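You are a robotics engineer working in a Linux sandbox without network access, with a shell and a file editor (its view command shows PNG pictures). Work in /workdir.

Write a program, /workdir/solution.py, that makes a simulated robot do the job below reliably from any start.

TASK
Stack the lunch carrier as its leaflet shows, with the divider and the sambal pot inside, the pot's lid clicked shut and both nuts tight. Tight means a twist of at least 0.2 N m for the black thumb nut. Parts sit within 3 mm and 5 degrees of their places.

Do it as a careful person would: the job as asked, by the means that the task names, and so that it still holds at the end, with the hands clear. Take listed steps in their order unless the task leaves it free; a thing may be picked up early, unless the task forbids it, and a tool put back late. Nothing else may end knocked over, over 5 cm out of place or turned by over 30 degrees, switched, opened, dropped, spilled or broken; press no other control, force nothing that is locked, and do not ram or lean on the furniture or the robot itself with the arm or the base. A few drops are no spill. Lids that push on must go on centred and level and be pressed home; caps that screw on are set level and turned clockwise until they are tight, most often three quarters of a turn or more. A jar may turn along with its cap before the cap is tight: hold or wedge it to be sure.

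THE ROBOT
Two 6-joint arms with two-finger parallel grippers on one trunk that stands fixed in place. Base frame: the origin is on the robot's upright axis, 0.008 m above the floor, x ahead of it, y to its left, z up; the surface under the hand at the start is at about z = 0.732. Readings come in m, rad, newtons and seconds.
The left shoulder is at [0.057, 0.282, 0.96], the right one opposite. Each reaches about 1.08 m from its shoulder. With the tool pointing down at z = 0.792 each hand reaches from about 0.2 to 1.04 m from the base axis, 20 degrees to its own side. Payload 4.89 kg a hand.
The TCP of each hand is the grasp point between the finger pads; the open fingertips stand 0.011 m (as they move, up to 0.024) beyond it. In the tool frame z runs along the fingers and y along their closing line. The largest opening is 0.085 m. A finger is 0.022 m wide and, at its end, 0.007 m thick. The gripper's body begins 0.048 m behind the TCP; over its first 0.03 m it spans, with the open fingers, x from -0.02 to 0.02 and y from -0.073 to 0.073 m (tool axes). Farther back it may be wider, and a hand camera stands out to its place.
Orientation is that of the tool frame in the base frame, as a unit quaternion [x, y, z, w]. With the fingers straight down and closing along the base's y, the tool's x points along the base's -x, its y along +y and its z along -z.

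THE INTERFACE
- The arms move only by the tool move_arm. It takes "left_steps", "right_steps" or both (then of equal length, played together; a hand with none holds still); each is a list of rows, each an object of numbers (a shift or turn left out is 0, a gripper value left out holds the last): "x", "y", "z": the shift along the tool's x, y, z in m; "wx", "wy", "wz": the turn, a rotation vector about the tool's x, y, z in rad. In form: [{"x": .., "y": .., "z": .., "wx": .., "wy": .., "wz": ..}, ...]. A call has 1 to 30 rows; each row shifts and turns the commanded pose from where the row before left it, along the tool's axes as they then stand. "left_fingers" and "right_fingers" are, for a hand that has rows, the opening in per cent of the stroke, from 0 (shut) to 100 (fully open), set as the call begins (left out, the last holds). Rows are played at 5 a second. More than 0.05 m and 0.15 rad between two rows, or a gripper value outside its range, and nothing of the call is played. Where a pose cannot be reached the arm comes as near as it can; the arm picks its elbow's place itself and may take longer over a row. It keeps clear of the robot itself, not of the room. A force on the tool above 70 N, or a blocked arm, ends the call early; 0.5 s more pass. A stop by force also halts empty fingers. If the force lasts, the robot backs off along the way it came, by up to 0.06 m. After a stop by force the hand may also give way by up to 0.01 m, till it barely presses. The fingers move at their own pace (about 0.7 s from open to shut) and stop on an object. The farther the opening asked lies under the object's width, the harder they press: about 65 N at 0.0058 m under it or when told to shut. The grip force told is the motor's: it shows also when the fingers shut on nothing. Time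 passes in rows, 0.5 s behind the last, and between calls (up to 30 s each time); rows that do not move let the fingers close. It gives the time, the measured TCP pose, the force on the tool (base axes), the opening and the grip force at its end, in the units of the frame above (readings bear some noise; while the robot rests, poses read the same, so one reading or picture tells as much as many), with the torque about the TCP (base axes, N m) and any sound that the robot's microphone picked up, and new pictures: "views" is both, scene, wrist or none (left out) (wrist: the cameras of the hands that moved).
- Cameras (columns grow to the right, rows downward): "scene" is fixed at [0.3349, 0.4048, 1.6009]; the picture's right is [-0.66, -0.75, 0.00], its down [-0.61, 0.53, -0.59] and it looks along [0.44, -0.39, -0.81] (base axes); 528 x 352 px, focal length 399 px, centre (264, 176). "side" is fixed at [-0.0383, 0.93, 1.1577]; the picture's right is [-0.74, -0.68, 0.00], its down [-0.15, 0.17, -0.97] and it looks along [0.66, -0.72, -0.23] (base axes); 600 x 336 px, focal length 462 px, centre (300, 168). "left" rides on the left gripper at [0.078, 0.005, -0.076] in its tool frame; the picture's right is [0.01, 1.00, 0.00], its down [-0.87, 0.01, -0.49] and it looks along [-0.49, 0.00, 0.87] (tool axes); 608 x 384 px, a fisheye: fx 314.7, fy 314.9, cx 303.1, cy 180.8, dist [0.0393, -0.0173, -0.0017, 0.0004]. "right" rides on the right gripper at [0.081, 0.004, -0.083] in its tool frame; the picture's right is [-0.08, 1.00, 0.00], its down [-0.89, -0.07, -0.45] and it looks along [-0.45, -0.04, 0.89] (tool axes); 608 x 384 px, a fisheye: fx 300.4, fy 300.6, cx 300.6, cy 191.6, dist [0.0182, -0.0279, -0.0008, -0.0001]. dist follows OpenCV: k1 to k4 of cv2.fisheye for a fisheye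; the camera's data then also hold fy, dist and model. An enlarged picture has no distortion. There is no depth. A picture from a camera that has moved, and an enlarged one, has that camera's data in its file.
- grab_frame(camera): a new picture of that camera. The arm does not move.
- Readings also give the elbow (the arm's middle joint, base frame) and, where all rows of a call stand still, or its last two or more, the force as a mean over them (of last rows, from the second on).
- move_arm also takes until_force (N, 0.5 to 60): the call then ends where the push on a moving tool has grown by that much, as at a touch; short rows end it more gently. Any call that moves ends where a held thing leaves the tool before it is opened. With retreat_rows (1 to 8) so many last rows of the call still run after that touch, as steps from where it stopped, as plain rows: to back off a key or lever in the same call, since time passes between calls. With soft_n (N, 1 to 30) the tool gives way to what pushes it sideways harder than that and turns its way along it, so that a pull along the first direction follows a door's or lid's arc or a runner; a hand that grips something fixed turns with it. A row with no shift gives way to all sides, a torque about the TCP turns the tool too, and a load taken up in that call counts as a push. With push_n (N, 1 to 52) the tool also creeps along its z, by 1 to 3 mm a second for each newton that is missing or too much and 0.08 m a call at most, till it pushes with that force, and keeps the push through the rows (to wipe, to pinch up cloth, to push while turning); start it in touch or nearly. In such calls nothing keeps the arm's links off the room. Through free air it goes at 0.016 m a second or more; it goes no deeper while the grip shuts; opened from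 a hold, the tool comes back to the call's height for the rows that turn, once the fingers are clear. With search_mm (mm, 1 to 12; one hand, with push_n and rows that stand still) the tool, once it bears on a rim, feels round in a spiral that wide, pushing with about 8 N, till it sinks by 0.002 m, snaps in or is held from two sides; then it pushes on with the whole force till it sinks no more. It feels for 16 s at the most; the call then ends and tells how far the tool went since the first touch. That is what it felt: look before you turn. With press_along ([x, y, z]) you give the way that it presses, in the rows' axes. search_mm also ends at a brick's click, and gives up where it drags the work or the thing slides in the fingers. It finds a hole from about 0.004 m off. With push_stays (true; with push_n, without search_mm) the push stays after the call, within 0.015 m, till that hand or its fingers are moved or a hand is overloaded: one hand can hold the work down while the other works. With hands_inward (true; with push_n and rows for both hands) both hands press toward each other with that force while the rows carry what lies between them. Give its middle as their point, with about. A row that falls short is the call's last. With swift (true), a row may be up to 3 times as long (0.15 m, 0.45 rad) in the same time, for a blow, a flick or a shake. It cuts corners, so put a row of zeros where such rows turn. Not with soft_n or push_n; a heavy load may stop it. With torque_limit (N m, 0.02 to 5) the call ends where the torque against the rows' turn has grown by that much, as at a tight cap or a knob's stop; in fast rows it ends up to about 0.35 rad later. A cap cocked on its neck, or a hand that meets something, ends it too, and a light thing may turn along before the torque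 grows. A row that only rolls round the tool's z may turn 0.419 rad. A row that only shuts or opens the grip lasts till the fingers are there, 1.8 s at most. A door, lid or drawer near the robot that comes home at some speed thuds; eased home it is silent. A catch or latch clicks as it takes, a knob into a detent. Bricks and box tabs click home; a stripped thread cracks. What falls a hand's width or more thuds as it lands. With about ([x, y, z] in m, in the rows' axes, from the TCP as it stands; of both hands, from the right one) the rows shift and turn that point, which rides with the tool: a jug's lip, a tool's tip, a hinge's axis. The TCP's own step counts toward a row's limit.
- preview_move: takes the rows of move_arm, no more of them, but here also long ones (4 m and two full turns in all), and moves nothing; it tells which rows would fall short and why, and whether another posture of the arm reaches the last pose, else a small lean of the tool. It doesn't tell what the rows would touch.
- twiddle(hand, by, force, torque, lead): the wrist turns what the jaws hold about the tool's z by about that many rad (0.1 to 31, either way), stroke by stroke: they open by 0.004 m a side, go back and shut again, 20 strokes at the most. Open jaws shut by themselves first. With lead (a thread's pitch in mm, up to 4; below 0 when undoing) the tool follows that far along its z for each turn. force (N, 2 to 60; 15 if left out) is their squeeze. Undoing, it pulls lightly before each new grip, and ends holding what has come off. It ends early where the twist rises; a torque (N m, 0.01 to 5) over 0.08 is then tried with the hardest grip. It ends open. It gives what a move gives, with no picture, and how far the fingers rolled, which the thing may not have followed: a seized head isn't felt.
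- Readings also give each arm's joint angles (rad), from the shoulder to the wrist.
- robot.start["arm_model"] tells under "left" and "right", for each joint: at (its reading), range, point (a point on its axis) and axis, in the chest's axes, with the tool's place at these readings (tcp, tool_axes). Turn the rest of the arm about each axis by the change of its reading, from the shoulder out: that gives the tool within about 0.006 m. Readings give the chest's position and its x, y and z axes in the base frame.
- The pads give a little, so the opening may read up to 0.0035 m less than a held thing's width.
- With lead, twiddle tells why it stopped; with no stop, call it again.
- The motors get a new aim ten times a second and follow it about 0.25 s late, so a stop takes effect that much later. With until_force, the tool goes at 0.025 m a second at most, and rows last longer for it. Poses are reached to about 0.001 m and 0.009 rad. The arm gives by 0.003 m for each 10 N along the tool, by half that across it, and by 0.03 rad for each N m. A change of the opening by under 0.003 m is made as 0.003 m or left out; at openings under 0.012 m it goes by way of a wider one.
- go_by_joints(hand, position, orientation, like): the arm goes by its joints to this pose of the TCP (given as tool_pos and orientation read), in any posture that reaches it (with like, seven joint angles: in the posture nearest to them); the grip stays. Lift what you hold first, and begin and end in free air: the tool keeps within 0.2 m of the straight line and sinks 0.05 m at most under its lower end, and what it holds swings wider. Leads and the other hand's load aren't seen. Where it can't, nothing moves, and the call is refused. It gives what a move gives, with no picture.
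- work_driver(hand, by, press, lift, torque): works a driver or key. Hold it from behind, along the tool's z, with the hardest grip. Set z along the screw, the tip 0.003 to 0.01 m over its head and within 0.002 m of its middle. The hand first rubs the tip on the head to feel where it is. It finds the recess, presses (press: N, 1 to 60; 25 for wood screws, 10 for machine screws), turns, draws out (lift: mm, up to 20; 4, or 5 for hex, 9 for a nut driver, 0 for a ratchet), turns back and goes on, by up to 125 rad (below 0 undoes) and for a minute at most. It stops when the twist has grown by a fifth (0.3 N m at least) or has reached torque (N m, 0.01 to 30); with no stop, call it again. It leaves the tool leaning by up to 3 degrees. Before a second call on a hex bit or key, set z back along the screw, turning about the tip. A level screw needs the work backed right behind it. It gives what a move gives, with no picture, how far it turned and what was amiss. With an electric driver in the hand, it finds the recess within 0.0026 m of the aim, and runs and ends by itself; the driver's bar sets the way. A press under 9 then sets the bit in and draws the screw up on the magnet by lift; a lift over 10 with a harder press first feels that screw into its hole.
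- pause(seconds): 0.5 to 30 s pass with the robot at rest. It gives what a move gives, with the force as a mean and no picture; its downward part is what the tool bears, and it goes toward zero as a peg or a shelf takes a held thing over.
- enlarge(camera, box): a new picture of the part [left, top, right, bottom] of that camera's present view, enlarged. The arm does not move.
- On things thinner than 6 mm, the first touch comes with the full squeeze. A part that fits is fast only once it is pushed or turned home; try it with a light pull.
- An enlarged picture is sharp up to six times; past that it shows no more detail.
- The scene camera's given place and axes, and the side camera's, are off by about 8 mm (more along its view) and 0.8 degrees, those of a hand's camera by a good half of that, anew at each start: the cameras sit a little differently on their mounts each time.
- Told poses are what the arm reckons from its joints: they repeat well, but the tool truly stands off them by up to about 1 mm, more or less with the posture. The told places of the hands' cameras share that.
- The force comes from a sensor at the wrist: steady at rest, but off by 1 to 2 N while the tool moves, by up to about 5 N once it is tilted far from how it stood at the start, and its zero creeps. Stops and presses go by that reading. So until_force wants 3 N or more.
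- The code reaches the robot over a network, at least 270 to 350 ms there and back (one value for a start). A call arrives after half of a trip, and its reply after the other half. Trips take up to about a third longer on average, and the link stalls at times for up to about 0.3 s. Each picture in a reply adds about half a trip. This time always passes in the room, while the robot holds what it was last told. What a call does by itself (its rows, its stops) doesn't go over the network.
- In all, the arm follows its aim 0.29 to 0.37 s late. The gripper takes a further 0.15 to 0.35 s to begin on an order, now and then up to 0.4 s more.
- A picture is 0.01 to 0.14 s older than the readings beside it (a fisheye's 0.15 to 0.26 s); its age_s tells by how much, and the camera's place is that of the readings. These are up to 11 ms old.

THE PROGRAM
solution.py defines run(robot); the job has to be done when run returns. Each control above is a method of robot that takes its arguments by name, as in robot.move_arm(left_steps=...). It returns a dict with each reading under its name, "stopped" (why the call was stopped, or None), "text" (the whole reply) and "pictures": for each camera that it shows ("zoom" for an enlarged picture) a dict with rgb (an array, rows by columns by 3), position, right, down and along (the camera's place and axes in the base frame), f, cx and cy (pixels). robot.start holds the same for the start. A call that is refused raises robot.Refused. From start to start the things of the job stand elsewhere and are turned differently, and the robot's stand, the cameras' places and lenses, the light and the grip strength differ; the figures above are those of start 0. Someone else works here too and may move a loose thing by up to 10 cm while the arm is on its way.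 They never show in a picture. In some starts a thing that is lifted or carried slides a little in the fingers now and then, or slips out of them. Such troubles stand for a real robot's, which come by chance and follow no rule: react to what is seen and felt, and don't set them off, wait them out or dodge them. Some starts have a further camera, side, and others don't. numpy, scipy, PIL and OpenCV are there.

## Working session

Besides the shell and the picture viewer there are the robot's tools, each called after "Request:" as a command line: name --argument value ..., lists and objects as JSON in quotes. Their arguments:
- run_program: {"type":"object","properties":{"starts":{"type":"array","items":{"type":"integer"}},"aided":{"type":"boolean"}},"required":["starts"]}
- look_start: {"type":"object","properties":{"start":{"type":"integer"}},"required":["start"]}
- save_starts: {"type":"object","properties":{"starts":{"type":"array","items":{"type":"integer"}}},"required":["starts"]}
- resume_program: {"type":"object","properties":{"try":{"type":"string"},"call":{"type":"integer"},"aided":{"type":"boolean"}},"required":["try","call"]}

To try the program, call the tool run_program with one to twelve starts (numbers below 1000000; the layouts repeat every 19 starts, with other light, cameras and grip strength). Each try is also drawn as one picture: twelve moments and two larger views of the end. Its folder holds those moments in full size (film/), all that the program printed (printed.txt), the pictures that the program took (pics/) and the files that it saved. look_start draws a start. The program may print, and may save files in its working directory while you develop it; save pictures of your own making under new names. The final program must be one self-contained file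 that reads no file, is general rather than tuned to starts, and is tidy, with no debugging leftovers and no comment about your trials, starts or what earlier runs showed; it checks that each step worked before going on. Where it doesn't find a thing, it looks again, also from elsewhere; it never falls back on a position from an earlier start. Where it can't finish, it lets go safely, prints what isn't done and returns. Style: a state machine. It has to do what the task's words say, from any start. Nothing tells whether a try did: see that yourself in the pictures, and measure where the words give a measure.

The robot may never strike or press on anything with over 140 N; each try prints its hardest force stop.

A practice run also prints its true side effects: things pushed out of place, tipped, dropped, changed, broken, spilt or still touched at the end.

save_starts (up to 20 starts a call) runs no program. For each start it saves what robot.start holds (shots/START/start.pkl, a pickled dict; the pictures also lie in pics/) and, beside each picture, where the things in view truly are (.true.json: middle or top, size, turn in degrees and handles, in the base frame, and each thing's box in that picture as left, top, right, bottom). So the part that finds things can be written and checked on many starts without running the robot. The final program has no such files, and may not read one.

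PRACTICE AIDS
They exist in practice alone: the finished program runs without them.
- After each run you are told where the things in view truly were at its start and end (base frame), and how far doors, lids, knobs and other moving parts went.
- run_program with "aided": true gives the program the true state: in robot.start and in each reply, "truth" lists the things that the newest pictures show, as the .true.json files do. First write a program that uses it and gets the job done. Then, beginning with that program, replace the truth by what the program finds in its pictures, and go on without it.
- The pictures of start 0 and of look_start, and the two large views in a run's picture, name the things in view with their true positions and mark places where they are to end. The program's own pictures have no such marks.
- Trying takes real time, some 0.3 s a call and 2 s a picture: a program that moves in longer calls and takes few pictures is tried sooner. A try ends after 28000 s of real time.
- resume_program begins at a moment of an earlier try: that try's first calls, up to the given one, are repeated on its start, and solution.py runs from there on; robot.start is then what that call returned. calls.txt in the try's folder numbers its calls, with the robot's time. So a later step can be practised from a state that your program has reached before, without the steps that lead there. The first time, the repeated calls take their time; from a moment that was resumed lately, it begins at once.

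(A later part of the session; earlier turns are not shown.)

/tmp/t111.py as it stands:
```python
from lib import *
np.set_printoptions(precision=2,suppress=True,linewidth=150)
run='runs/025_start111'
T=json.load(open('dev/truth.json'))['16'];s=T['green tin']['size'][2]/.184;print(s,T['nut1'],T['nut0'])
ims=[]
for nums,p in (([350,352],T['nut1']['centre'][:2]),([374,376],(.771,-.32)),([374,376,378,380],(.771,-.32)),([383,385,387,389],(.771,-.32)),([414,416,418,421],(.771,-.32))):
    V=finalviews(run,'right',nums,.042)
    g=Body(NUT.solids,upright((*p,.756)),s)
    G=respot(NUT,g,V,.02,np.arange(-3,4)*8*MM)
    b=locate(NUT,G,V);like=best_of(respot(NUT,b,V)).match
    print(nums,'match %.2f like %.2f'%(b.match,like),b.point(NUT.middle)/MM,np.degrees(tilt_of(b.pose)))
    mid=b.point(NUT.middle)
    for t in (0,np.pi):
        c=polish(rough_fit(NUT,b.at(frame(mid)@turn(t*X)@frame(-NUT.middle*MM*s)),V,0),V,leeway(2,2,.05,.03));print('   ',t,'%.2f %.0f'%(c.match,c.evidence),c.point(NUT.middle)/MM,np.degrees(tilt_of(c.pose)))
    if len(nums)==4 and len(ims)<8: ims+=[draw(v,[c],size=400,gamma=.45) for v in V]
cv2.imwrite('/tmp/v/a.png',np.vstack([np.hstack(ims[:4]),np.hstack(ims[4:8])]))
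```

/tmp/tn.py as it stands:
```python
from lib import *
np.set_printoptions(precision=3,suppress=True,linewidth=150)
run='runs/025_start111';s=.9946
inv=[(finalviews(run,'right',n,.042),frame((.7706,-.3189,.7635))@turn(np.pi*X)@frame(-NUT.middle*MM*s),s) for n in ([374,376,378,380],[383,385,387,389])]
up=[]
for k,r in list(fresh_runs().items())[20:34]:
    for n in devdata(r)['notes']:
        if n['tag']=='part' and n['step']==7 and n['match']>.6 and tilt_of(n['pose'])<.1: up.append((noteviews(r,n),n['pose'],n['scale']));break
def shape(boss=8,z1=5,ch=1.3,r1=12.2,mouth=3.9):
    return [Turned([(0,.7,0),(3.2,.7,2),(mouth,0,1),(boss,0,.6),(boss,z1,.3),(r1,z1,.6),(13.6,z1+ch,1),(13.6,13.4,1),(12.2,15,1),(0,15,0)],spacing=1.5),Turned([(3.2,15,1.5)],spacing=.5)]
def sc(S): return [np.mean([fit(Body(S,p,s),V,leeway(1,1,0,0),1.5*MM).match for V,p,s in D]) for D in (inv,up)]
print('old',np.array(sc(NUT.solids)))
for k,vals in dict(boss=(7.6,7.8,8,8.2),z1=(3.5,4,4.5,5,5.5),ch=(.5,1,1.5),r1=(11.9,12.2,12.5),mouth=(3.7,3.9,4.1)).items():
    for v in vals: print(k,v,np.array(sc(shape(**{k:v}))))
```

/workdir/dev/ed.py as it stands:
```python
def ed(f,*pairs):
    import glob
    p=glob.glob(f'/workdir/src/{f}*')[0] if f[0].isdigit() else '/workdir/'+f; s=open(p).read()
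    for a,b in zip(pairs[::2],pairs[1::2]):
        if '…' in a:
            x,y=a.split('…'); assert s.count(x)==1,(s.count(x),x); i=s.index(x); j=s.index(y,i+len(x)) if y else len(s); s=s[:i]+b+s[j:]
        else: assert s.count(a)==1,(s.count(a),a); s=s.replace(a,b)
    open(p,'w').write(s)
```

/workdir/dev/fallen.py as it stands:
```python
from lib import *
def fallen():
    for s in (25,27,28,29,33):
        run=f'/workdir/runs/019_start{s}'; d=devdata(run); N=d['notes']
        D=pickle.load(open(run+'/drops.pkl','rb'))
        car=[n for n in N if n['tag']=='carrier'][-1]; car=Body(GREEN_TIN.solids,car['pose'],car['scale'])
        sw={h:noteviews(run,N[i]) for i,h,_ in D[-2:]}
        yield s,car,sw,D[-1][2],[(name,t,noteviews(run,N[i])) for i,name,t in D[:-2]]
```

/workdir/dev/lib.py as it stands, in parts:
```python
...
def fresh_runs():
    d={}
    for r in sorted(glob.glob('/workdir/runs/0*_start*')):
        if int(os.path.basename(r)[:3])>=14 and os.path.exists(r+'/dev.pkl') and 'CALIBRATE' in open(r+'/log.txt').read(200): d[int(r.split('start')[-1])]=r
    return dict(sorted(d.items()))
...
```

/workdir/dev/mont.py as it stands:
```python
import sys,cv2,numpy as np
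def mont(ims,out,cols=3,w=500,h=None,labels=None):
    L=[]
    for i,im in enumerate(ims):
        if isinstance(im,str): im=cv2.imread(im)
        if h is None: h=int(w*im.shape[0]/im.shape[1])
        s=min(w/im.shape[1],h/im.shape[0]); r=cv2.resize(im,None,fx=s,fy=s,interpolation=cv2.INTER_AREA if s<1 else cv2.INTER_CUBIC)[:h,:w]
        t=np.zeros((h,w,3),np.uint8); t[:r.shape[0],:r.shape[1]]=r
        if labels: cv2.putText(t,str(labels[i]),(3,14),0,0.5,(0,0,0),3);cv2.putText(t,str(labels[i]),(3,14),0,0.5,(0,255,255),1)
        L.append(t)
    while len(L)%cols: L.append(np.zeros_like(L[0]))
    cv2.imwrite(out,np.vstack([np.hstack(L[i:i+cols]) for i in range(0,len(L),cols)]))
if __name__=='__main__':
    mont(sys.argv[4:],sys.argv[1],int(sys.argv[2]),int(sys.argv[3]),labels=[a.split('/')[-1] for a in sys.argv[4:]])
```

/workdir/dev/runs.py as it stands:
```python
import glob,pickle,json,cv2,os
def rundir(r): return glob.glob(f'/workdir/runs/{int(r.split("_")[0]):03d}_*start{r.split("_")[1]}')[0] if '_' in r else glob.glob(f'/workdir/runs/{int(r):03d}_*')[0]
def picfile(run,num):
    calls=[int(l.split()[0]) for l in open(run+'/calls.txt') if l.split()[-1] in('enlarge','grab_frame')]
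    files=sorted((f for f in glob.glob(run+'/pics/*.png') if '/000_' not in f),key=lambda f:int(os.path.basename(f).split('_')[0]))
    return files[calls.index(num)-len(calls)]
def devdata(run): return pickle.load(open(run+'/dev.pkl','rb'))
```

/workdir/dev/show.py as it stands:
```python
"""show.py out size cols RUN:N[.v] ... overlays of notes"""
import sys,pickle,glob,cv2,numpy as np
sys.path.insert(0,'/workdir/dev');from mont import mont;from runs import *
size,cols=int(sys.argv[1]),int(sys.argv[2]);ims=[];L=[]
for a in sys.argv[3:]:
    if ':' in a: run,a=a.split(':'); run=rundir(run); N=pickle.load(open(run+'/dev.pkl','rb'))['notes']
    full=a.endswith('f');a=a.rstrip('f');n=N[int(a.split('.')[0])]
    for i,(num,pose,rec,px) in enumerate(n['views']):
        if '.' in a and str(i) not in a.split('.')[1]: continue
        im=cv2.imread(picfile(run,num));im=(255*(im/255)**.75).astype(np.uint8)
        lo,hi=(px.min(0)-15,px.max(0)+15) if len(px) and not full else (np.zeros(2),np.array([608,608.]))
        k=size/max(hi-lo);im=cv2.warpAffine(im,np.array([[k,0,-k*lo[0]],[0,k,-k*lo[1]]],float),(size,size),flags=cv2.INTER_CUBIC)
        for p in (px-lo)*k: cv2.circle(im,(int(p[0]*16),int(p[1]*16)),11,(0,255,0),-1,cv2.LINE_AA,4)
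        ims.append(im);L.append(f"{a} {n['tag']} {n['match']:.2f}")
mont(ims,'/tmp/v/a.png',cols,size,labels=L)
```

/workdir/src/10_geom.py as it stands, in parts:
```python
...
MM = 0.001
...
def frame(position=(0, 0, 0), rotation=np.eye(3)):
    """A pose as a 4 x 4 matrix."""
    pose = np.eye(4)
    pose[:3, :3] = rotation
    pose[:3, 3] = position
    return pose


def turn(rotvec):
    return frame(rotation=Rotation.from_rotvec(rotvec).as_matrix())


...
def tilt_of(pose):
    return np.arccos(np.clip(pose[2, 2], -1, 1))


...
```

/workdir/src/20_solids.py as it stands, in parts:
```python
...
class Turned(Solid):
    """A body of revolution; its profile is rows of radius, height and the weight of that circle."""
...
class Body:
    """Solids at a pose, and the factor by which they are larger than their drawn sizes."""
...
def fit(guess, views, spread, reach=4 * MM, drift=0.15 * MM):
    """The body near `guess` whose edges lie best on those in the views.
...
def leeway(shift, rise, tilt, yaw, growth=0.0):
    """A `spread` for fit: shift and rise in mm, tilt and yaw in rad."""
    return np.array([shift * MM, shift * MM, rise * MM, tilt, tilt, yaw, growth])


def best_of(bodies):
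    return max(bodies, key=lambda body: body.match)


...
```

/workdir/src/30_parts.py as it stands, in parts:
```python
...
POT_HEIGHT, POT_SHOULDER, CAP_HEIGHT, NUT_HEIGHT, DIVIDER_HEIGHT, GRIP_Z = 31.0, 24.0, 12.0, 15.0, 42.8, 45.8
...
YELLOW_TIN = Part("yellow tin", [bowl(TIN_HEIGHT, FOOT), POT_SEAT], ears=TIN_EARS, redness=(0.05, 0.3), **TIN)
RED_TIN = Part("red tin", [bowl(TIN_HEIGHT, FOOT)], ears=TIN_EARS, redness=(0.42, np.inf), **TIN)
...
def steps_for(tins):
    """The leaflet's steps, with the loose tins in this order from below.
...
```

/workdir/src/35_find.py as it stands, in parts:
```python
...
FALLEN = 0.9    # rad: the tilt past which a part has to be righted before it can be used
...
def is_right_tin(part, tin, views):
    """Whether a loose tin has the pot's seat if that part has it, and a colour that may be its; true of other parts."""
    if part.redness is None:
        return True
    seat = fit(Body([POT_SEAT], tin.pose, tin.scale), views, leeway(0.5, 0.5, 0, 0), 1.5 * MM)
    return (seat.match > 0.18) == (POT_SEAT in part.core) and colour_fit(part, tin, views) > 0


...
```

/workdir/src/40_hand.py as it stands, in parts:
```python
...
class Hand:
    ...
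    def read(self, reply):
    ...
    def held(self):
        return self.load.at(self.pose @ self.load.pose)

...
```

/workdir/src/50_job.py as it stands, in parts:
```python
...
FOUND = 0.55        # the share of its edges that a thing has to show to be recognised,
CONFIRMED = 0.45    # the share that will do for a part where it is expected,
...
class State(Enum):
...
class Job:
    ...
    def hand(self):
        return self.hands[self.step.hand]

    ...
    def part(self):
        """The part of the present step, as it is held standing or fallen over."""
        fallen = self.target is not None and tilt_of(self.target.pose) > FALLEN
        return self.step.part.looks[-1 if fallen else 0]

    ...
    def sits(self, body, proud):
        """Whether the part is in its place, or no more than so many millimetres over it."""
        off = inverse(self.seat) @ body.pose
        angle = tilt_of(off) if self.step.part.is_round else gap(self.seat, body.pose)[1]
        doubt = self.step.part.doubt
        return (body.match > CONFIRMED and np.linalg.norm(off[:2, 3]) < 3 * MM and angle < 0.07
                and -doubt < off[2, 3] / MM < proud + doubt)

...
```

```bash
cd /workdir && . dev/env; python - <<'E'
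s=open('/tmp/tn.py').read()
s=s[:s.index('def shape')]+'''
def shape(boss=8,z1=3.7,z2=5,r1=12.3,mouth=3.9,bore=3.2,zb=.7,wb=2,w=.4):
    return [Turned([(0,zb,0),(bore,zb,wb),(mouth,0,w),(boss,0,w),(boss,z1,w),(r1,z1,w),(13.6,z2,1),(13.6,13.4,1),(12.2,15,1),(0,15,0)],spacing=1.5),Turned([(3.2,15,1.5)],spacing=.5)]
def sc(S,Ds=None): return [np.mean([fit(Body(S,p,s),V,leeway(1,1,0,0),1.5*MM).match for V,p,s in D]) for D in Ds or (inv,up)]
P=dict(boss=8,z1=3.7,z2=5,r1=12.3,mouth=3.9,bore=3.2,zb=.7)
for it in range(2):
  for k in P:
    vals=P[k]+np.array([-.4,-.2,0,.2,.4])/(1+it);r=[sc(shape(**{**P,k:v}),[inv])[0] for v in vals];P[k]=round(float(vals[np.argmax(r)]),2)
print(P,sc(shape(**P)))
S=shape(**P)
for nm,D in (('inv',inv),('up',up)):
  for V,p,s in D:
    a=fit(Body(S,p,s),V,leeway(1,1,0,0),1.5*MM)
    b=best_of(fit(Body(S,p@frame(np.array([0,0,z])*MM)@turn(np.pi*X),s),V,leeway(2,3,.05,0),3*MM) for z in (13,15,17,19,21))
    print(nm,'right %.2f %.0f  flipped %.2f %.0f'%(a.match,a.evidence,b.match,b.evidence))
'''
open('/tmp/tn2.py','w').write(s)
E
python /tmp/tn2.py
```

```text
{'boss': 7.9, 'z1': 3.9, 'z2': 5.1, 'r1': 12.7, 'mouth': 4.0, 'bore': 3.5, 'zb': 1.1} [np.float64(0.7291815673937831), np.float64(0.8371141416369046)]
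inv right 0.72 488  flipped 0.45 372
inv right 0.74 499  flipped 0.47 378
up right 0.84 343  flipped 0.55 186
up right 0.85 317  flipped 0.50 147
up right 0.82 334  flipped 0.54 174
up right 0.84 345  flipped 0.49 168
up right 0.86 355  flipped 0.50 173
up right 0.81 333  flipped 0.46 157
up right 0.86 348  flipped 0.55 186
up right 0.83 337  flipped 0.51 169
up right 0.82 334  flipped 0.54 181
up right 0.85 351  flipped 0.50 168
up right 0.82 339  flipped 0.47 159
up right 0.83 338  flipped 0.50 167
up right 0.84 346  flipped 0.55 182
```

```bash
cd /workdir && . dev/env; python - <<'E'
from ed import ed
ed('30','''    [Turned([(0, 0, 0), (9, 0, 0.2), (9, 5, 0), (13.6, 5, 1), (13.6, 13.4, 1), (12.2, NUT_HEIGHT, 1),
             (0, NUT_HEIGHT, 0)], spacing=1.5), Turned([(3.2, NUT_HEIGHT, 1.5)], spacing=0.5)],''',
'''    [Turned([(0, 1.1, 0), (3.5, 1.1, 2), (4, 0, 0.4), (7.9, 0, 0.4), (7.9, 3.9, 0.4), (12.7, 3.9, 0.4), (13.6, 5.1, 1),
             (13.6, 13.4, 1), (12.2, NUT_HEIGHT, 1), (0, NUT_HEIGHT, 0)], spacing=1.5),
     Turned([(3.2, NUT_HEIGHT, 1.5)], spacing=0.5)],''')
E
python /tmp/t111.py | grep match; grep -h FELL runs/020_*/log.txt | cut -c1-160; cat dev/t_fallen.py | head -30
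```

```text
[350, 352] match 0.00 like 0.00 [ 592.   -283.    739.46] 0.0
[374, 376] match 0.71 like 0.95 [ 770.22 -318.81  763.84] 180.0
[374, 376, 378, 380] match 0.74 like 0.95 [ 770.51 -318.82  763.72] 179.99999758516347
[383, 385, 387, 389] match 0.75 like 0.94 [ 770.67 -318.97  763.41] 180.0
[414, 416, 418, 421] match 0.74 like 0.95 [ 770.64 -318.83  763.63] 179.99999852122068
[60 124s] FELL divider [([0.651, 0.025, 0.772], 0)]
[179 381s] FELL orange lid [([0.75, -0.32, 0.773], 0), ([0.475, 0.029, 0.756], 180)]
[428 1033s] FELL handle [([0.575, -0.133, 0.761], 91)]
[693 1981s] FELL thumb nut [([0.55, -0.315, 0.768], 0), ([0.497, -0.054, 0.763], 90)]
[772 2152s] FELL thumb nut [([0.858, -0.078, 0.933], 0), ([0.354, -0.197, 0.757], 0)]
[60 119s] FELL divider [([0.574, -0.071, 0.739], 90)]
from fallen import *
cv2.setNumThreads(1)
P={p.name:p for p in LARGE_FIRST}
for s,car,sw,T,F in fallen():
    z=car.position[2]
    for name,t,V in F:
        part=P[name]
        if part.ears and t['tilt']<3: continue
        t0=time.time(); side=1 if part.ears else -1
        near,far=car.position[1]+np.sort([.54*side,-.28*side])
        G=[]
        for look in part.looks:
            G+=[(g,look is not part) for g in spot(look,sw['left' if part.ears else 'right'],np.array([.34,near]),np.array([1.12,far]),z+np.array([0,.01] if look is part else [0,.012,.03,.05]),[car.scale],4)]
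        G.sort(key=lambda g:-g[0].match); E=[np.linalg.norm(g.point(part.middle)-t['centre'])*1e3 for g,_ in G]
        g=[g for (g,_),e in zip(G,E) if e<40]
        print(s,name,t['tilt'],' '.join(f"{g.match:.2f}{'f'*f}{'*'*int(e<40)}" for (g,f),e in list(zip(G,E))[:5]),end=' | ');t1=time.time()
        if not g: print(); continue
        r=respot(part,g[0],V,20*MM,np.arange(-3,4)*8*MM); b=locate(part,r,V)
        print('re',(r.point(part.middle)-t['centre']).round(3)*1e3,'m',round(b.match,2),'tilt',np.degrees(tilt_of(b.pose)).round(),((b.point(part.middle)-t['centre'])*1e3).round(1),'like',round(respot(part,b,V).match,2),f'{t1-t0:.0f}+{time.time()-t1:.0f}s',flush=True)
```

```bash
cd /workdir && . dev/env; python - <<'E'
from ed import ed
ed('50','''mm over its seat", State.INSPECT)''','''mm over its seat",
                      State.SET_DOWN if self.tries % 3 == 2 else State.INSPECT)''',
'''        """Lowers the part into its place by feel; a nut that lands on the rod's tip is tried close by."""''',
'''        """Lowers the part into its place by feel; a nut that lands on the rod's tip is tried close by.

        A part that is stopped is measured again, and every third time taken anew."""''',
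'''        starts = [hand.pose @ frame(by * MM * Z) @ turn(angle * Y) @ hand.load.pose
                  for by in (0, 8) for angle in np.linspace(-0.4, 0.4, 9)]''',
'''        starts = [hand.pose @ frame(np.array([x, 0, z]) * MM) @ turn(angle * Y) @ hand.load.pose
                  for x, z, angle in product((-8, 0, 8), (0, 8), np.linspace(-0.4, 0.4, 9))]''')
E
cat > /tmp/mg.py <<'E'
from lib import *
S=steps_for([YELLOW_TIN,RED_TIN]);R={}
for k,r in fresh_runs().items():
    if int(os.path.basename(r)[:3]) not in (17,18,22,23,24): continue
    for i,n in enumerate(devdata(r)['notes']):
        if n['tag'] in('host1','stopped'): continue
        R.setdefault((n['tag'],n['step']),[]).append((round(n['match'],2),k,i))
for (t,s),v in sorted(R.items()):
    v.sort();thr=dict(stack=.3,leaflet=.3,part=.55,carrier=.55,inspect=0).get(t,.45)
    if v[0][0]<thr+.12: print(f'{t:7} {s:2} {S[s].part.name:10} thr {thr} med {v[len(v)//2][0]:.2f}',' '.join(f'{m:.2f}({k}:{i})' for m,k,i in v[:6] if m<thr+.12))
E
python /tmp/mg.py
```

```text
carrier  0 divider    thr 0.55 med 0.74 0.65(45:0)
carrier  9 thumb nut  thr 0.55 med 0.46 0.46(37:100)
check    0 divider    thr 0.45 med 0.78 0.19(58:5) 0.20(63:5) 0.21(68:6) 0.22(77:9)
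check    1 yellow tin thr 0.45 med 0.76 0.17(30:25)
check    2 sambal pot thr 0.45 med 0.65 0.20(46:26) 0.20(50:26) 0.23(54:27) 0.26(47:26) 0.54(20:32) 0.54(45:32)
check    3 orange lid thr 0.45 med 0.80 0.50(64:51) 0.51(113:37) 0.53(59:37) 0.53(77:56)
check    4 red tin    thr 0.45 med 0.80 0.13(87:50) 0.19(32:49)
check    5 green lid  thr 0.45 med 0.68 0.31(59:63) 0.35(63:71) 0.39(63:75)
check    6 handle     thr 0.45 med 0.73 0.19(68:75) 0.25(47:73)
check    7 thumb nut  thr 0.45 med 0.79 0.17(87:87) 0.20(48:79) 0.26(113:85)
check    8 thumb nut  thr 0.45 med 0.78 0.18(57:101) 0.18(68:104) 0.26(48:94) 0.29(75:88)
host     3 orange lid thr 0.45 med 0.70 0.54(20:39) 0.56(36:41) 0.56(45:39) 0.57(59:44)
host     6 handle     thr 0.45 med 0.70 0.55(45:71)
host     8 thumb nut  thr 0.45 med 0.66 0.50(21:91) 0.51(65:119) 0.54(45:91) 0.54(46:95) 0.56(23:91) 0.56(58:96)
load     0 divider    thr 0.45 med 0.83 0.56(58:13)
load     1 yellow tin thr 0.45 med 0.69 0.44(64:19) 0.45(64:22)
load     2 sambal pot thr 0.45 med 0.79 0.47(50:30)
load     3 orange lid thr 0.45 med 0.91 0.54(48:38)
load     5 green lid  thr 0.45 med 0.65 0.37(74:60) 0.55(56:60) 0.56(20:59) 0.56(37:57) 0.56(52:59) 0.56(56:57)
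load     7 thumb nut  thr 0.45 med 0.85 0.52(52:77) 0.56(113:88)
near     2 sambal pot thr 0.45 med 0.79 0.00(50:24) 0.01(47:24) 0.02(46:24) 0.25(54:25)
near     3 orange lid thr 0.45 med 0.82 0.00(59:35) 0.00(77:54)
near     5 green lid  thr 0.45 med 0.72 0.47(77:86)
part     0 divider    thr 0.55 med 0.88 0.63(63:9) 0.63(63:10)
part     1 yellow tin thr 0.55 med 0.75 0.61(43:13) 0.66(70:14)
part     2 sambal pot thr 0.55 med 0.78 0.62(50:31) 0.66(50:32)
part     3 orange lid thr 0.55 med 0.91 0.20(64:49) 0.21(64:48) 0.28(113:35) 0.34(113:38) 0.41(64:47) 0.44(113:34)
part     4 red tin    thr 0.55 med 0.77 0.66(43:45)
part     5 green lid  thr 0.55 med 0.73 0.56(77:85) 0.61(59:60) 0.61(59:64) 0.66(19:57) 0.66(37:55)
part     6 handle     thr 0.55 med 0.76 0.13(87:71) 0.20(68:73) 0.23(43:65)
part     7 thumb nut  thr 0.55 med 0.85 0.14(57:88) 0.30(68:88) 0.34(87:85) 0.49(87:84)
part     8 thumb nut  thr 0.55 med 0.83 0.00(48:90) 0.00(75:101) 0.00(87:98) 0.18(75:104) 0.27(75:106) 0.31(75:100)
stack    3 orange lid thr 0.3 med 0.55 0.38(37:41) 0.39(36:43) 0.39(72:42) 0.40(21:41)
stack    9 thumb nut  thr 0.3 med 0.54 0.18(37:99)
stack   10 thumb nut  thr 0.3 med 0.50 0.37(30:116) 0.40(54:106)
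stack   11 thumb nut  thr 0.3 med 0.50 0.40(36:105) 0.40(53:103) 0.40(56:107) 0.41(43:104)
```

```bash
cd /workdir && . dev/env; for a in 024_start64:51 024_start113:37 023_start59:37 024_start77:56 018_start20:32 022_start45:32 023_start63:75 022_start50:30 022_start50:31 022_start52:77 024_start77:85 024_start77:86; do grep -h " N${a#*:} " runs/${a%:*}/log.txt | cut -c1-170; done; echo; grep -h -A12 "===== \(PRESS\|CHECK\) orange" runs/02[234]*/log.txt | grep " check m" | sed 's/.*check m \([0-9.]*\).*d=/\1 /' | sort | head -8; python dev/show.py 400 4 024_start64:51 023_start59:37 018_start21:91 022_start52:77
```

```text
[219 471s] N51 check m 0.50 [667.04  23.   807.11] yaw 82.17 tilt 8.18  d=[ -2.32   0.75 -14.26  38.88 137.32   1.3 ]
[155 332s] N37 check m 0.51 [781.77  56.03 808.77] yaw 16.50 tilt 3.05  d=[ -0.72  -1.07 -16.9  -39.37  35.74   0.22]
[145 310s] N37 check m 0.53 [770.43  33.4  816.53] yaw 73.54 tilt 0.54  d=[  0.86   0.18 -16.96  -1.82   9.33   0.94]
[253 555s] N56 check m 0.53 [626.17 103.13 809.38] yaw 81.30 tilt 3.29  d=[  0.26   0.27 -15.71  54.52  18.23   0.23]
[133 261s] N32 check m 0.54 [627.17  99.51 803.68] yaw 81.43 tilt 1.15  d=[-0.58  0.13 -1.2   9.23 17.74  0.05]
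[133 264s] N32 check m 0.54 [667.58  25.05 796.49] yaw 81.89 tilt 0.91  d=[-0.63  0.55  0.82 12.53  9.76 -0.1 ]
[302 668s] N75 check m 0.39 [784.95 -62.   905.09] yaw 167.89 tilt 0.26  d=[ 0.17  0.05 -1.68 -1.23 -4.45 13.61]
[141 303s] N30 load m 0.47 [585.01  54.39 813.94] yaw -120.02 tilt 179.65  d=[ 0.23  0.23  0.22  1.91 -5.68 -1.11]
[150 324s] N31 part m 0.62 [ 488.96 -139.67  763.99] yaw 44.63 tilt 90.00  likeness=0.95 found=True
[268 582s] N77 load m 0.52 [ 624.54 -311.95  789.54] yaw 0.01 tilt 0.23  d=[ 0.03  0.83  0.12  3.86  0.77 -0.01]
[366 798s] N85 part m 0.56 [500.03   2.33 751.78] yaw 130.77 tilt 0.00  likeness=0.79 found=True
[368 802s] N86 near m 0.47 [500.16   1.89 751.52] yaw 131.16 tilt 0.00  moved=[ 0.14 -0.44 -0.26]

0.68 [  0.15   0.22   1.06   4.38 -12.99   0.02]
0.68 [ -0.88   0.07   1.28 -16.77   8.08   0.05]
0.69 [  0.05  -0.28  -0.38  -7.44 -12.99   0.03]
0.69 [  0.37   0.09  -0.19   4.06 -12.24   0.02]
0.69 [ -0.19  -0.53  -0.88 -23.96  -2.98   0.07]
0.69 [-0.4  -0.21  1.62 -6.75 14.32 -0.62]
0.71 [  1.05  -0.16   0.65  -2.1  -17.48   0.03]
0.71 [ -0.02  -0.09   0.98 -11.3    2.18  -0.03]Traceback (most recent call last):
  File "/workdir/dev/show.py", line 6, in <module>
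    if ':' in a: run,a=a.split(':'); run=rundir(run); N=pickle.load(open(run+'/dev.pkl','rb'))['notes']
                                         ~~~~~~^^^^^
  File "/workdir/dev/runs.py", line 2, in rundir
    def rundir(r): return glob.glob(f'/workdir/runs/{int(r.split("_")[0]):03d}_*start{r.split("_")[1]}')[0] if '_' in r else glob.glob(f'/workdir/runs/{int(r):03d}_*')[0]
                          ~~~~~~~~~~~~~~~~~~~~~~~~~~~~~~~~~~~~~~~~~~~~~~~~~~~~~~~~~~~~~~~~~~~~~~~~~~~~~~^^^
IndexError: list index out of range
```

View /tmp/v/a.png

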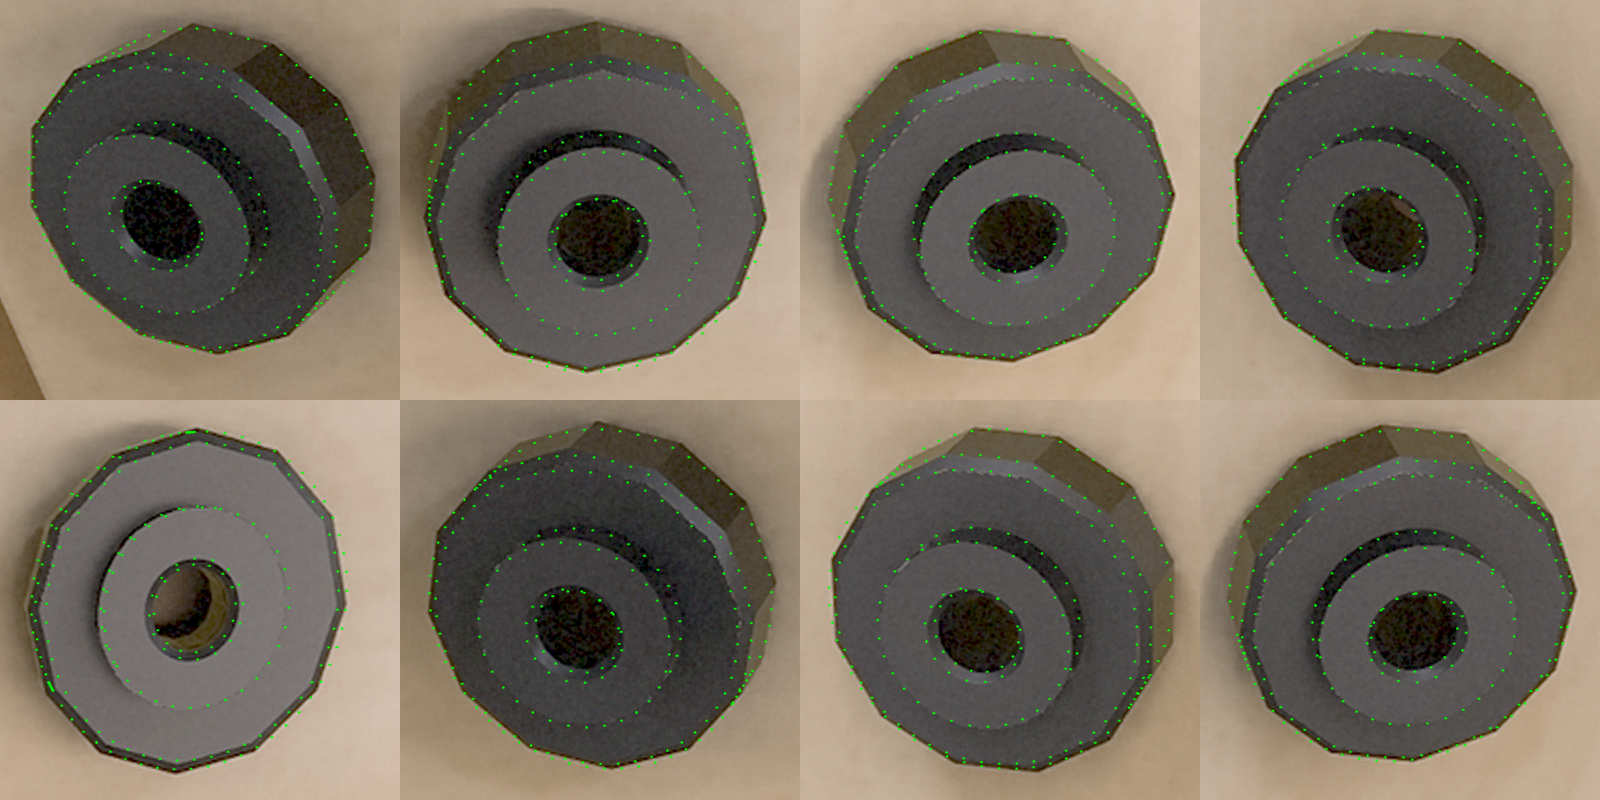

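```bash
cd /workdir && . dev/env; grep -h " part m 0\.[345]" runs/02[0-4]*/log.txt | cut -c1-130; python dev/show.py 400 4 24_77:85 24_77:86 18_21:91 22_52:77 22_56:60
```

```text
[197 418s] N43 part m 0.50 [784.88 -61.19 818.29] yaw 7.01 tilt 29.74  likeness=0.94 alike=True
[201 431s] N44 part m 0.49 [786.42 -60.99 815.55] yaw 6.37 tilt 34.86  likeness=0.91 alike=True
[205 450s] N45 part m 0.55 [784.96 -61.24 816.94] yaw 4.01 tilt 26.65  likeness=0.92 alike=True
[209 463s] N46 part m 0.50 [785.2  -61.23 816.93] yaw 2.80 tilt 31.63  likeness=0.90 alike=True
[217 494s] N48 part m 0.32 [ 746.28 -299.97  789.99] yaw 36.54 tilt 111.88  likeness=0.54 alike=True
[221 511s] N49 part m 0.30 [ 780.69 -336.2   761.41] yaw -11.03 tilt 90.00  likeness=0.76 alike=True
[253 598s] N56 part m 0.51 [786.2  -59.99 812.3 ] yaw -0.05 tilt 22.97  likeness=0.91 alike=True
[257 611s] N57 part m 0.46 [785.95 -59.93 813.17] yaw -0.03 tilt 23.28  likeness=0.89 alike=True
[261 628s] N58 part m 0.51 [784.71 -61.55 817.73] yaw 7.37 tilt 30.97  likeness=0.94 alike=True
[265 641s] N59 part m 0.48 [784.31 -61.38 817.06] yaw 1.86 tilt 25.48  likeness=0.92 alike=True
[269 659s] N60 part m 0.35 [ 778.56 -334.77  753.9 ] yaw -0.13 tilt 90.00  likeness=0.76 alike=True
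[454 1103s] N111 part m 0.33 [784.74 -56.17 888.03] yaw 20.17 tilt 34.88  likeness=0.46 alike=True
[462 1146s] N113 part m 0.32 [735.91 -62.12 751.55] yaw -58.23 tilt 20.40  likeness=0.34 alike=False
[530 1392s] N127 part m 0.32 [787.22 -37.32 878.96] yaw 22.04 tilt 30.27  likeness=0.42 alike=True
[594 1640s] N140 part m 0.32 [783.65 -38.57 877.09] yaw 20.73 tilt 27.62  likeness=0.41 alike=True
[738 2073s] N178 part m 0.42 [ 554.14 -317.96  748.19] yaw 103.15 tilt 108.28  likeness=0.03 alike=False
[322 664s] N91 part m 0.58 [1024.54   31.03  804.15] yaw 113.98 tilt 135.51  likeness=0.72 found=True
[326 676s] N92 part m 0.54 [1023.15   30.37  804.88] yaw 113.95 tilt 133.06  likeness=0.73 found=False
[344 720s] N95 part m 0.46 [990.64  10.43 761.83] yaw -1.42 tilt 43.77  likeness=0.83 found=False
[348 732s] N96 part m 0.44 [1009.91   18.47  780.53] yaw -114.74 tilt 140.84  likeness=0.07 found=False
[327 700s] N99 part m 0.36 [1036.45 -279.35  730.56] yaw 8.57 tilt 77.35  likeness=0.10 found=False
[331 719s] N88 part m 0.30 [ 867.2  -387.25  768.67] yaw 6.04 tilt 41.55  likeness=0.02 found=False
[366 806s] N100 part m 0.40 [794.9  -62.42 755.71] yaw -136.03 tilt 90.00  likeness=0.41 found=False
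[370 824s] N101 part m 0.53 [765.8  -50.9  750.99] yaw -5.27 tilt 75.03  likeness=0.52 found=False
[374 838s] N102 part m 0.38 [788.07 -45.77 749.46] yaw -171.62 tilt 90.00  likeness=0.56 found=False
[427 913s] N100 part m 0.31 [ 416.7  -386.47  722.48] yaw 177.07 tilt 116.57  likeness=0.43 found=False
[435 936s] N102 part m 0.50 [772.47  42.72 753.58] yaw -173.05 tilt 108.79  likeness=0.60 found=False
[439 950s] N103 part m 0.32 [751.67  40.65 735.71] yaw -0.71 tilt 70.79  likeness=0.43 found=False
[447 977s] N105 part m 0.42 [842.8  260.45 745.99] yaw 26.92 tilt 58.27  likeness=0.06 found=False
[455 1006s] N107 part m 0.42 [891.08 248.84 748.59] yaw -21.05 tilt 56.07  likeness=0.29 found=False
[459 1019s] N108 part m 0.36 [896.15 252.21 725.78] yaw -33.17 tilt 61.23  likeness=0.16 found=False
[146 298s] N34 part m 0.44 [1011.51 -310.7   757.82] yaw -107.79 tilt 123.60  likeness=0.75 found=False
[168 359s] N38 part m 0.34 [937.66 -79.12 785.88] yaw 179.03 tilt 121.35  likeness=0.33 found=False
[206 427s] N47 part m 0.41 [ 733.22 -342.55  774.96] yaw -1.75 tilt 47.50  likeness=0.19 found=False
[366 798s] N85 part m 0.56 [500.03   2.33 751.78] yaw 130.77 tilt 0.00  likeness=0.79 found=True
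[311 615s] N84 part m 0.49 [ 720.91 -328.05  757.06] yaw -12.27 tilt 80.93  likeness=-0.00 found=False
[315 625s] N85 part m 0.34 [ 750.04 -301.73  745.43] yaw -168.54 tilt 121.66  likeness=0.10 found=False
```

View /tmp/v/a.png

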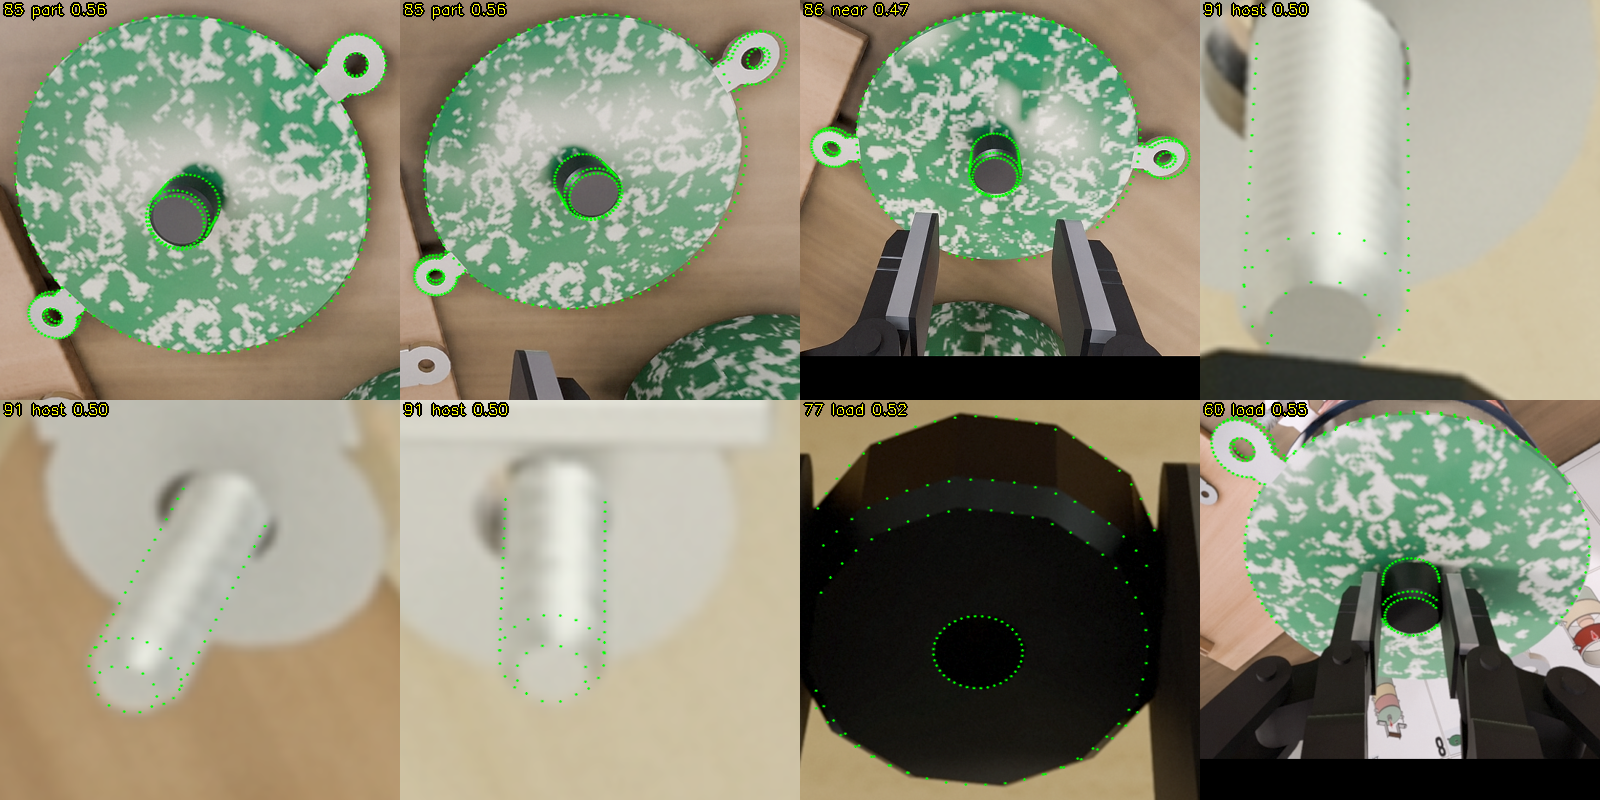

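```bash
cd /workdir && . dev/env; python - <<'E'
from ed import ed
ed('50','''    @property
    def step(self):''','''    @property
    def leniency(self):
        """By how much less of its edges a part has to show once it has been looked at again and again."""
        return min(0.02 * self.tries, 0.1)

    @property
    def step(self):''',
'''            found = body.match > FOUND + max(part.faintest - likeness, 0) and is_right_tin(part, body, views)''',
'''            least = FOUND + max(part.faintest - likeness, 0) - self.leniency * (tilt_of(body.pose) < FALLEN)
            found = body.match > least and is_right_tin(part, body, views)''',
'if held.match < CONFIRMED or','if held.match < CONFIRMED - self.leniency or',
'if near.match < CONFIRMED or','if near.match < CONFIRMED - self.leniency or',
'if host.match < CONFIRMED:','if host.match < CONFIRMED - self.leniency:',
'if self.sits(body, step.proud) and self.target is not None:','if self.sits(body, step.proud) and body.match > FOUND - self.leniency and self.target is not None:')
E
sed -n '1,200p' src/40_hand.py; sed -n '175,270p' src/45_plan.py
```

```text
# ---------------------------------------------------------------- an arm with its gripper and camera

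class Setback(Exception):
    """Something didn't go as planned; `state` is where the job takes it up again."""

    def __init__(self, reason, state=None):
        super().__init__(reason)
        self.state = state


def row_between(a, b):
    step = inverse(a) @ b
    return dict(zip(("x", "y", "z", "wx", "wy", "wz"), np.r_[step[:3, 3], rotvec_of(step)].round(8).tolist()))


SIDE_ROOM = {"left": 0.46, "right": 0.34}    # how far out a wrist goes without need; the right one is near a wall


class Hand:
    def __init__(self, robot, name):
        self.robot, self.name = robot, name
        self.side = 1 if name == "left" else -1
        self.read(robot.start)
        self.lens = robot.start["pictures"][name]
        self.bracket = inverse(self.pose) @ View(self.lens).told
        self.shoulder = np.add(robot.start["chest position"], robot.start["arm_model"][name]["point"][0])
        self.mount = np.eye(4)
        self.load = None    # what it holds, as a body in the tool's axes
        self.heard = ""
        self.unloaded, self.untwisted = self.force, self.torque

    def read(self, reply):
        def reading(key):
            return reply[f"{self.name}_{key}"]

        self.reply = reply
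        self.pose = frame(reading("tool_pos"), Rotation.from_quat(reading("orientation")).as_matrix())
        self.opening, self.grasp = max(reading("opening"), 0.0), reading("grasp_force")
        self.force, self.torque = np.array(reading("force")), np.array(reading("wrist_torque"))

    @property
    def held(self):
        return self.load.at(self.pose @ self.load.pose)

    @property
    def grips_something(self):
        return self.opening > 1.2 * MM and self.grasp > 0.8

    @property
    def borne(self):
        """The force that has come on the tool since it last set out to feel for something."""
        return self.force - self.unloaded

    def touch_points(self):
        """Points on the tip of the open finger that has just met something."""
        y = -np.sign((self.torque - self.untwisted) @ self.pose[:3, 0]) * (self.opening / 2 + 5 * MM)
        return apply(self.pose, [(x, y, fingertip(self.opening)) for x in (-0.01, 0.01)])

    def blocks(self, opening=None):
        """Boxes round the hand as it is, with its load, or round the bare hand at another opening."""
        blocks = hand_blocks(opening or self.opening, self.bracket)
        if self.load and not opening:
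            corners = self.load.corners() / MM
            blocks.append(Block(corners.min(axis=0), corners.max(axis=0), lines=[]))
        return blocks

    def field(self, carrier):
        """The corners of the rectangle in which this hand looks for things."""
        near, far = carrier.position[1] + np.sort([0.54 * self.side, -0.28 * self.side])
        return np.array([0.34, near]), np.array([1.12, far])

    def overhang(self, pose, needed=(0, 0, 0)):
        """How far the wrist stands farther out than both its side room and the point where it is needed."""
        return max(self.side * wrist_of(pose)[1] - max(SIDE_ROOM[self.name], self.side * needed[1]), 0)

    def kept_in(self, pose, needed=(0, 0, 0)):
        return self.drawn_in(shifted(pose, -self.side * self.overhang(pose, needed) * Y))

    def wrist_joints(self, pose):
        """The places of the wrist's two bends with the tool at this pose, and the axis of the elbow."""
        way = wrist_of(pose) - self.shoulder
        bearing = np.arctan2(way[1], way[0]) + self.side * np.arcsin(min(0.135 / np.hypot(*way[:2]), 1))
        across = np.array([-np.sin(bearing), np.cos(bearing), 0])
        return wrist_of(pose), wrist_of(pose) - 0.1 * unit(np.cross(pose[:3, 2], across)), across

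    def spine(self, pose):
        """Points along the middle of the gripper's body and of the wrist."""
        outer, inner, _ = self.wrist_joints(pose)
        return np.vstack([np.linspace(apply(pose, -0.12 * Z), outer, 4), np.linspace(outer, inner, 3)])

    def reaches(self, pose):
        """Whether the upper arm and the forearm span the way to this pose, with the wrist's roll in its range."""
        _, inner, across = self.wrist_joints(pose)
        span = inner - self.shoulder
        return np.linalg.norm(span - across * (span @ across)) < 0.805 and abs(hand_yaw(pose)) < 2.3

    def drawn_in(self, pose):
        """The pose, moved toward the shoulder as far as is needed to reach it."""
        inward = 5 * MM * unit((self.shoulder - pose[:3, 3]) * [1, 1, 0])
        for _ in range(80):
            if self.reaches(pose):
                break
            pose = shifted(pose, inward)
        return pose

    def play(self, rows, width=None, **options):
        """Plays rows of move_arm; tells why they were cut short, if they were."""
        if width is not None:
            options[f"{self.name}_fingers"] = float(np.clip(100 * width / 0.085, 0, 100))
        for first in range(0, len(rows), 30):
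            self.read(self.robot.move_arm(**{f"{self.name}_steps": rows[first:first + 30]}, **options))
            self.heard += self.reply.get("heard") or ""
            if self.reply["stopped"]:
                break
        return self.reply["stopped"]

    def rows(self, legs):
        """The rows that lead through the legs, each a goal and the longest stride toward it."""
        rows, start = [], self.pose
        for goal, stride in legs:
            poses = between(start, goal, stride)
            rows += map(row_between, poses, poses[1:])
            start = goal
        return rows

    def move(self, *goals, stride=None, width=None, rest=2):
        """Goes through free air; the rows of rest at the end let the arm settle."""
        stride = stride or (0.048 if self.load is None else 0.032)
        rows = [{}] * (width is not None) + self.rows([(goal, stride) for goal in goals]) + [{}] * rest
        stopped = self.play(rows, width)
        if stopped:
            raise Setback(f"the {self.name} arm was {stopped}")

    def feel(self, *legs, force=4.0):
        """Goes slowly until the tool meets something; tells whether it did."""
        self.unloaded, self.untwisted = self.force, self.torque
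        return bool(self.play(self.rows(legs), until_force=force))

    def bear_down(self, push):
        """Bears with about this push on what the tool has felt; tells whether it got the push."""
        for attempt in range(6):
            if self.borne[2] > 0.8 * push or attempt and self.borne[2] < 0.2 * push:
                break
            self.move(shifted(self.pose, (self.borne - push * Z) * [0.15, 0.15, 0.4] * MM))
        return self.borne[2] > 0.6 * push

    def swing(self, stroke, angle, width=None, pace=0.41, **options):
        """Sets the fingers, then turns so far clockwise round the stroke's axis; tells whether it was stopped."""
        count = int(abs(angle) / (min(pace, 0.14) if stroke.lean else pace)) + 1
        rows = [{}] * (width is not None) + [row_between(stroke.start, stroke.at(angle / count))] * count
        return bool(self.play(rows, width, **options))

    def twist_about(self, point):
        """The torque that the tool feels about the upright through this point."""
        return self.torque[2] + np.cross(self.pose[:3, 3] - point, self.force)[2]

    def set_fingers(self, width):
        self.play([{}], width)

    def grip(self, width, squeezes, firm=2.2):
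        """Closes on a thing in steps until the grip's force passes `firm`; tells whether the thing is held."""
        for squeeze in squeezes:
            if squeeze < np.inf:
                self.set_fingers(width + 2.5 * MM)
            self.set_fingers(max(width - squeeze * MM, 0))
            if self.grasp > firm:
                break
        return self.grips_something

    def view_from(self, pose, picture=None):
        """The camera's view with the tool at this pose; without a picture, only to tell what it would show."""
        view = View(picture or self.lens, self.mount)
        if picture is None:
            view.pose = pose @ self.bracket @ self.mount
        hide_gripper(view, pose, self.opening)
        view.record = (self.name, pose, self.opening)  #DEV
        return view

    def look(self):
        view = self.view_from(self.pose, self.robot.grab_frame(camera=self.name)["pictures"][self.name])
        if self.load is not None:
            view.hide(self.held.corners())
        return view

    def enlarged(self, points):
        """An enlarged picture of as many of these points as the camera sees."""
        view = self.view_from(self.pose)
        pixels = view.project(points)
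        low = np.clip(pixels.min(axis=0), 0, view.size - 60)
        high = np.clip(pixels.max(axis=0), low + 60, view.size)
        return self.robot.enlarge(camera=self.name, box=[int(edge) for edge in (*low, *high)])["pictures"]["zoom"]

    def zoom(self, points):
        return self.view_from(self.pose, self.enlarged(points))

    way = max(circle_of(0, 0.04), key=lambda way: room(way) + room(way / 4) + 0.3 * way @ home)
    top = np.r_[foot_of(body)[:2], points[:, 2].max()]
    tools = [hand_pose(top, yaw, lean) @ frame((-9 * MM * np.sign(lean), 0, -fingertip(0)))
             for lean in (0, 0.3, 0.6) for yaw in (0, -0.5, 0.5, -1, 1, -1.6, 1.6)]
    costs = [sum(access_cost(hand, hand.blocks(0.1 * MM), shifted(tool, by), table, cloud) for by in (0 * way, way))
             for tool in tools]
    return tools[np.argmin(costs)] if min(costs) < np.inf else None, way


def best_meeting(giver, taker, table, cloud, seat_cost):
    """The poses in which one hand offers the divider, slanting with its top edge up, and the other takes it."""
    roll = turn(-np.copysign(np.pi / 4, giver.load.pose[1, 2]) * X)
    best = np.inf, None, None
    for yaw in np.arange(-2.2, 2.21, 0.275):
        offer = hand_pose((0.56, 0, 1.02), yaw) @ roll
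        aside = giver.side * wrist_of(offer)[1]
        if aside > 0.06 and giver.reaches(offer):
            near = np.vstack([cloud, Body(giver.blocks(giver.opening + SLACK * MM), offer).cloud()])
            cost, grip = best_grip(taker, DIVIDER, giver.load.at(offer @ giver.load.pose), table, near, seat_cost)
            if cost - 5 * aside < best[0]:
                best = cost - 5 * aside, offer, grip
    return best[1:]


@dataclass
class Stroke:
    """A clockwise turn of the tool, from a pose, round the upright through a point."""
    start: np.ndarray
    axis: np.ndarray
    angle: float
    lean: float

    def at(self, angle):
        return frame(self.axis) @ turn(-angle * Z) @ frame(-self.axis) @ self.start

    def angle_of(self, pose):
        return wrap(hand_yaw(self.start) - hand_yaw(pose))

    def moved(self, by):
        return replace(self, start=shifted(self.start, by), axis=self.axis + by)


def best_stroke(hand, nut, cloud):
    """The cost and the course of the longest, most upright stroke round a nut on its seat."""
    blocks = hand.blocks((NUT.width * nut.scale + SLACK) * MM)
    best = np.inf, None
    for lean in (0, 0.1, 0.2, 0.35, 0.5):
        poses = []
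        for yaw in np.arange(2.2, -2.2, -0.075):
            pose = grip_pose(NUT, nut, 12 * Z, yaw, lean)
            free = hand.reaches(shifted(pose, 0.025 * Z)) and clearance(blocks, [pose], cloud) > 4
            poses = poses + [pose] if free else []
            if len(poses) > 6 and 2 * lean + 10 / len(poses) < best[0]:
                best = 2 * lean + 10 / len(poses), Stroke(poses[0], nut.position, 0.075 * (len(poses) - 1), lean)
    return best


def best_hold(hand, carrier, cloud, turner, stroke):
    """The cost and the tool's pose with which shut fingers bear on the green lid, well clear of the turning hand."""
    blocks, options = hand.blocks(0.1 * MM), []
    local = carrier.local(cloud)
    cloud = cloud[(local[:, 2] > LID_TOP + 2) | (np.linalg.norm(local[:, :2], axis=1) > 66)]
    turning = [stroke.at(angle) for angle in np.linspace(0, stroke.angle, 5)]
    swept = np.vstack([Body(turner.blocks(0.035), pose).cloud()[::3] for pose in turning])
    spine = np.vstack([turner.spine(pose) for pose in turning])
    places = carrier.point(circle_of(LID_TOP * Z, 48, 18))
    for place, yaw, lean in product(places, np.arange(0.3, 1.9, 0.3), np.arange(0.35, 1.15, 0.15)):
        pose = hand_pose(place, -hand.side * yaw, lean) @ frame((-9 * MM, 0, -fingertip(0)))
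        apart = nearness(hand.spine(pose), spine)
        if apart > 0.15 and hand.reaches(shifted(pose, 0.03 * Z)):
            options.append((lean + (max(0.2 - apart, 0) / 0.05) ** 2 + 20 * hand.overhang(pose), pose))
    best = np.inf, None
    for cost, pose in sorted(options, key=lambda option: option[0]):
        if cost < best[0]:
            way = [pose, shifted(pose, 0.015 * Z), shifted(pose, 0.015 * Z) @ frame(-0.04 * Z)]
            cost += crowding(clearance(blocks, way, cloud)) + crowding(clearance(blocks, way, swept, 40) / 2 - 10)
        if cost < best[0]:
            best = cost, pose
    return best


def best_turning(hands, stack, seat):
    """How the nut on this seat is turned: the cost, the turning hand's name, its stroke, and the other's hold."""
    nut, cloud = Body(NUT.solids, frame(stack.point(seat)), stack.scale), stack.cloud()
    best = np.inf, None, None, None
    for turner, holder in permutations(hands):
        cost, stroke = best_stroke(turner, nut, cloud)
        if cost < best[0]:
            more, hold = best_hold(holder, stack, cloud, turner, stroke)
            if cost + more < best[0]:
                best = cost + more, turner.name, stroke, hold
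    return best
```

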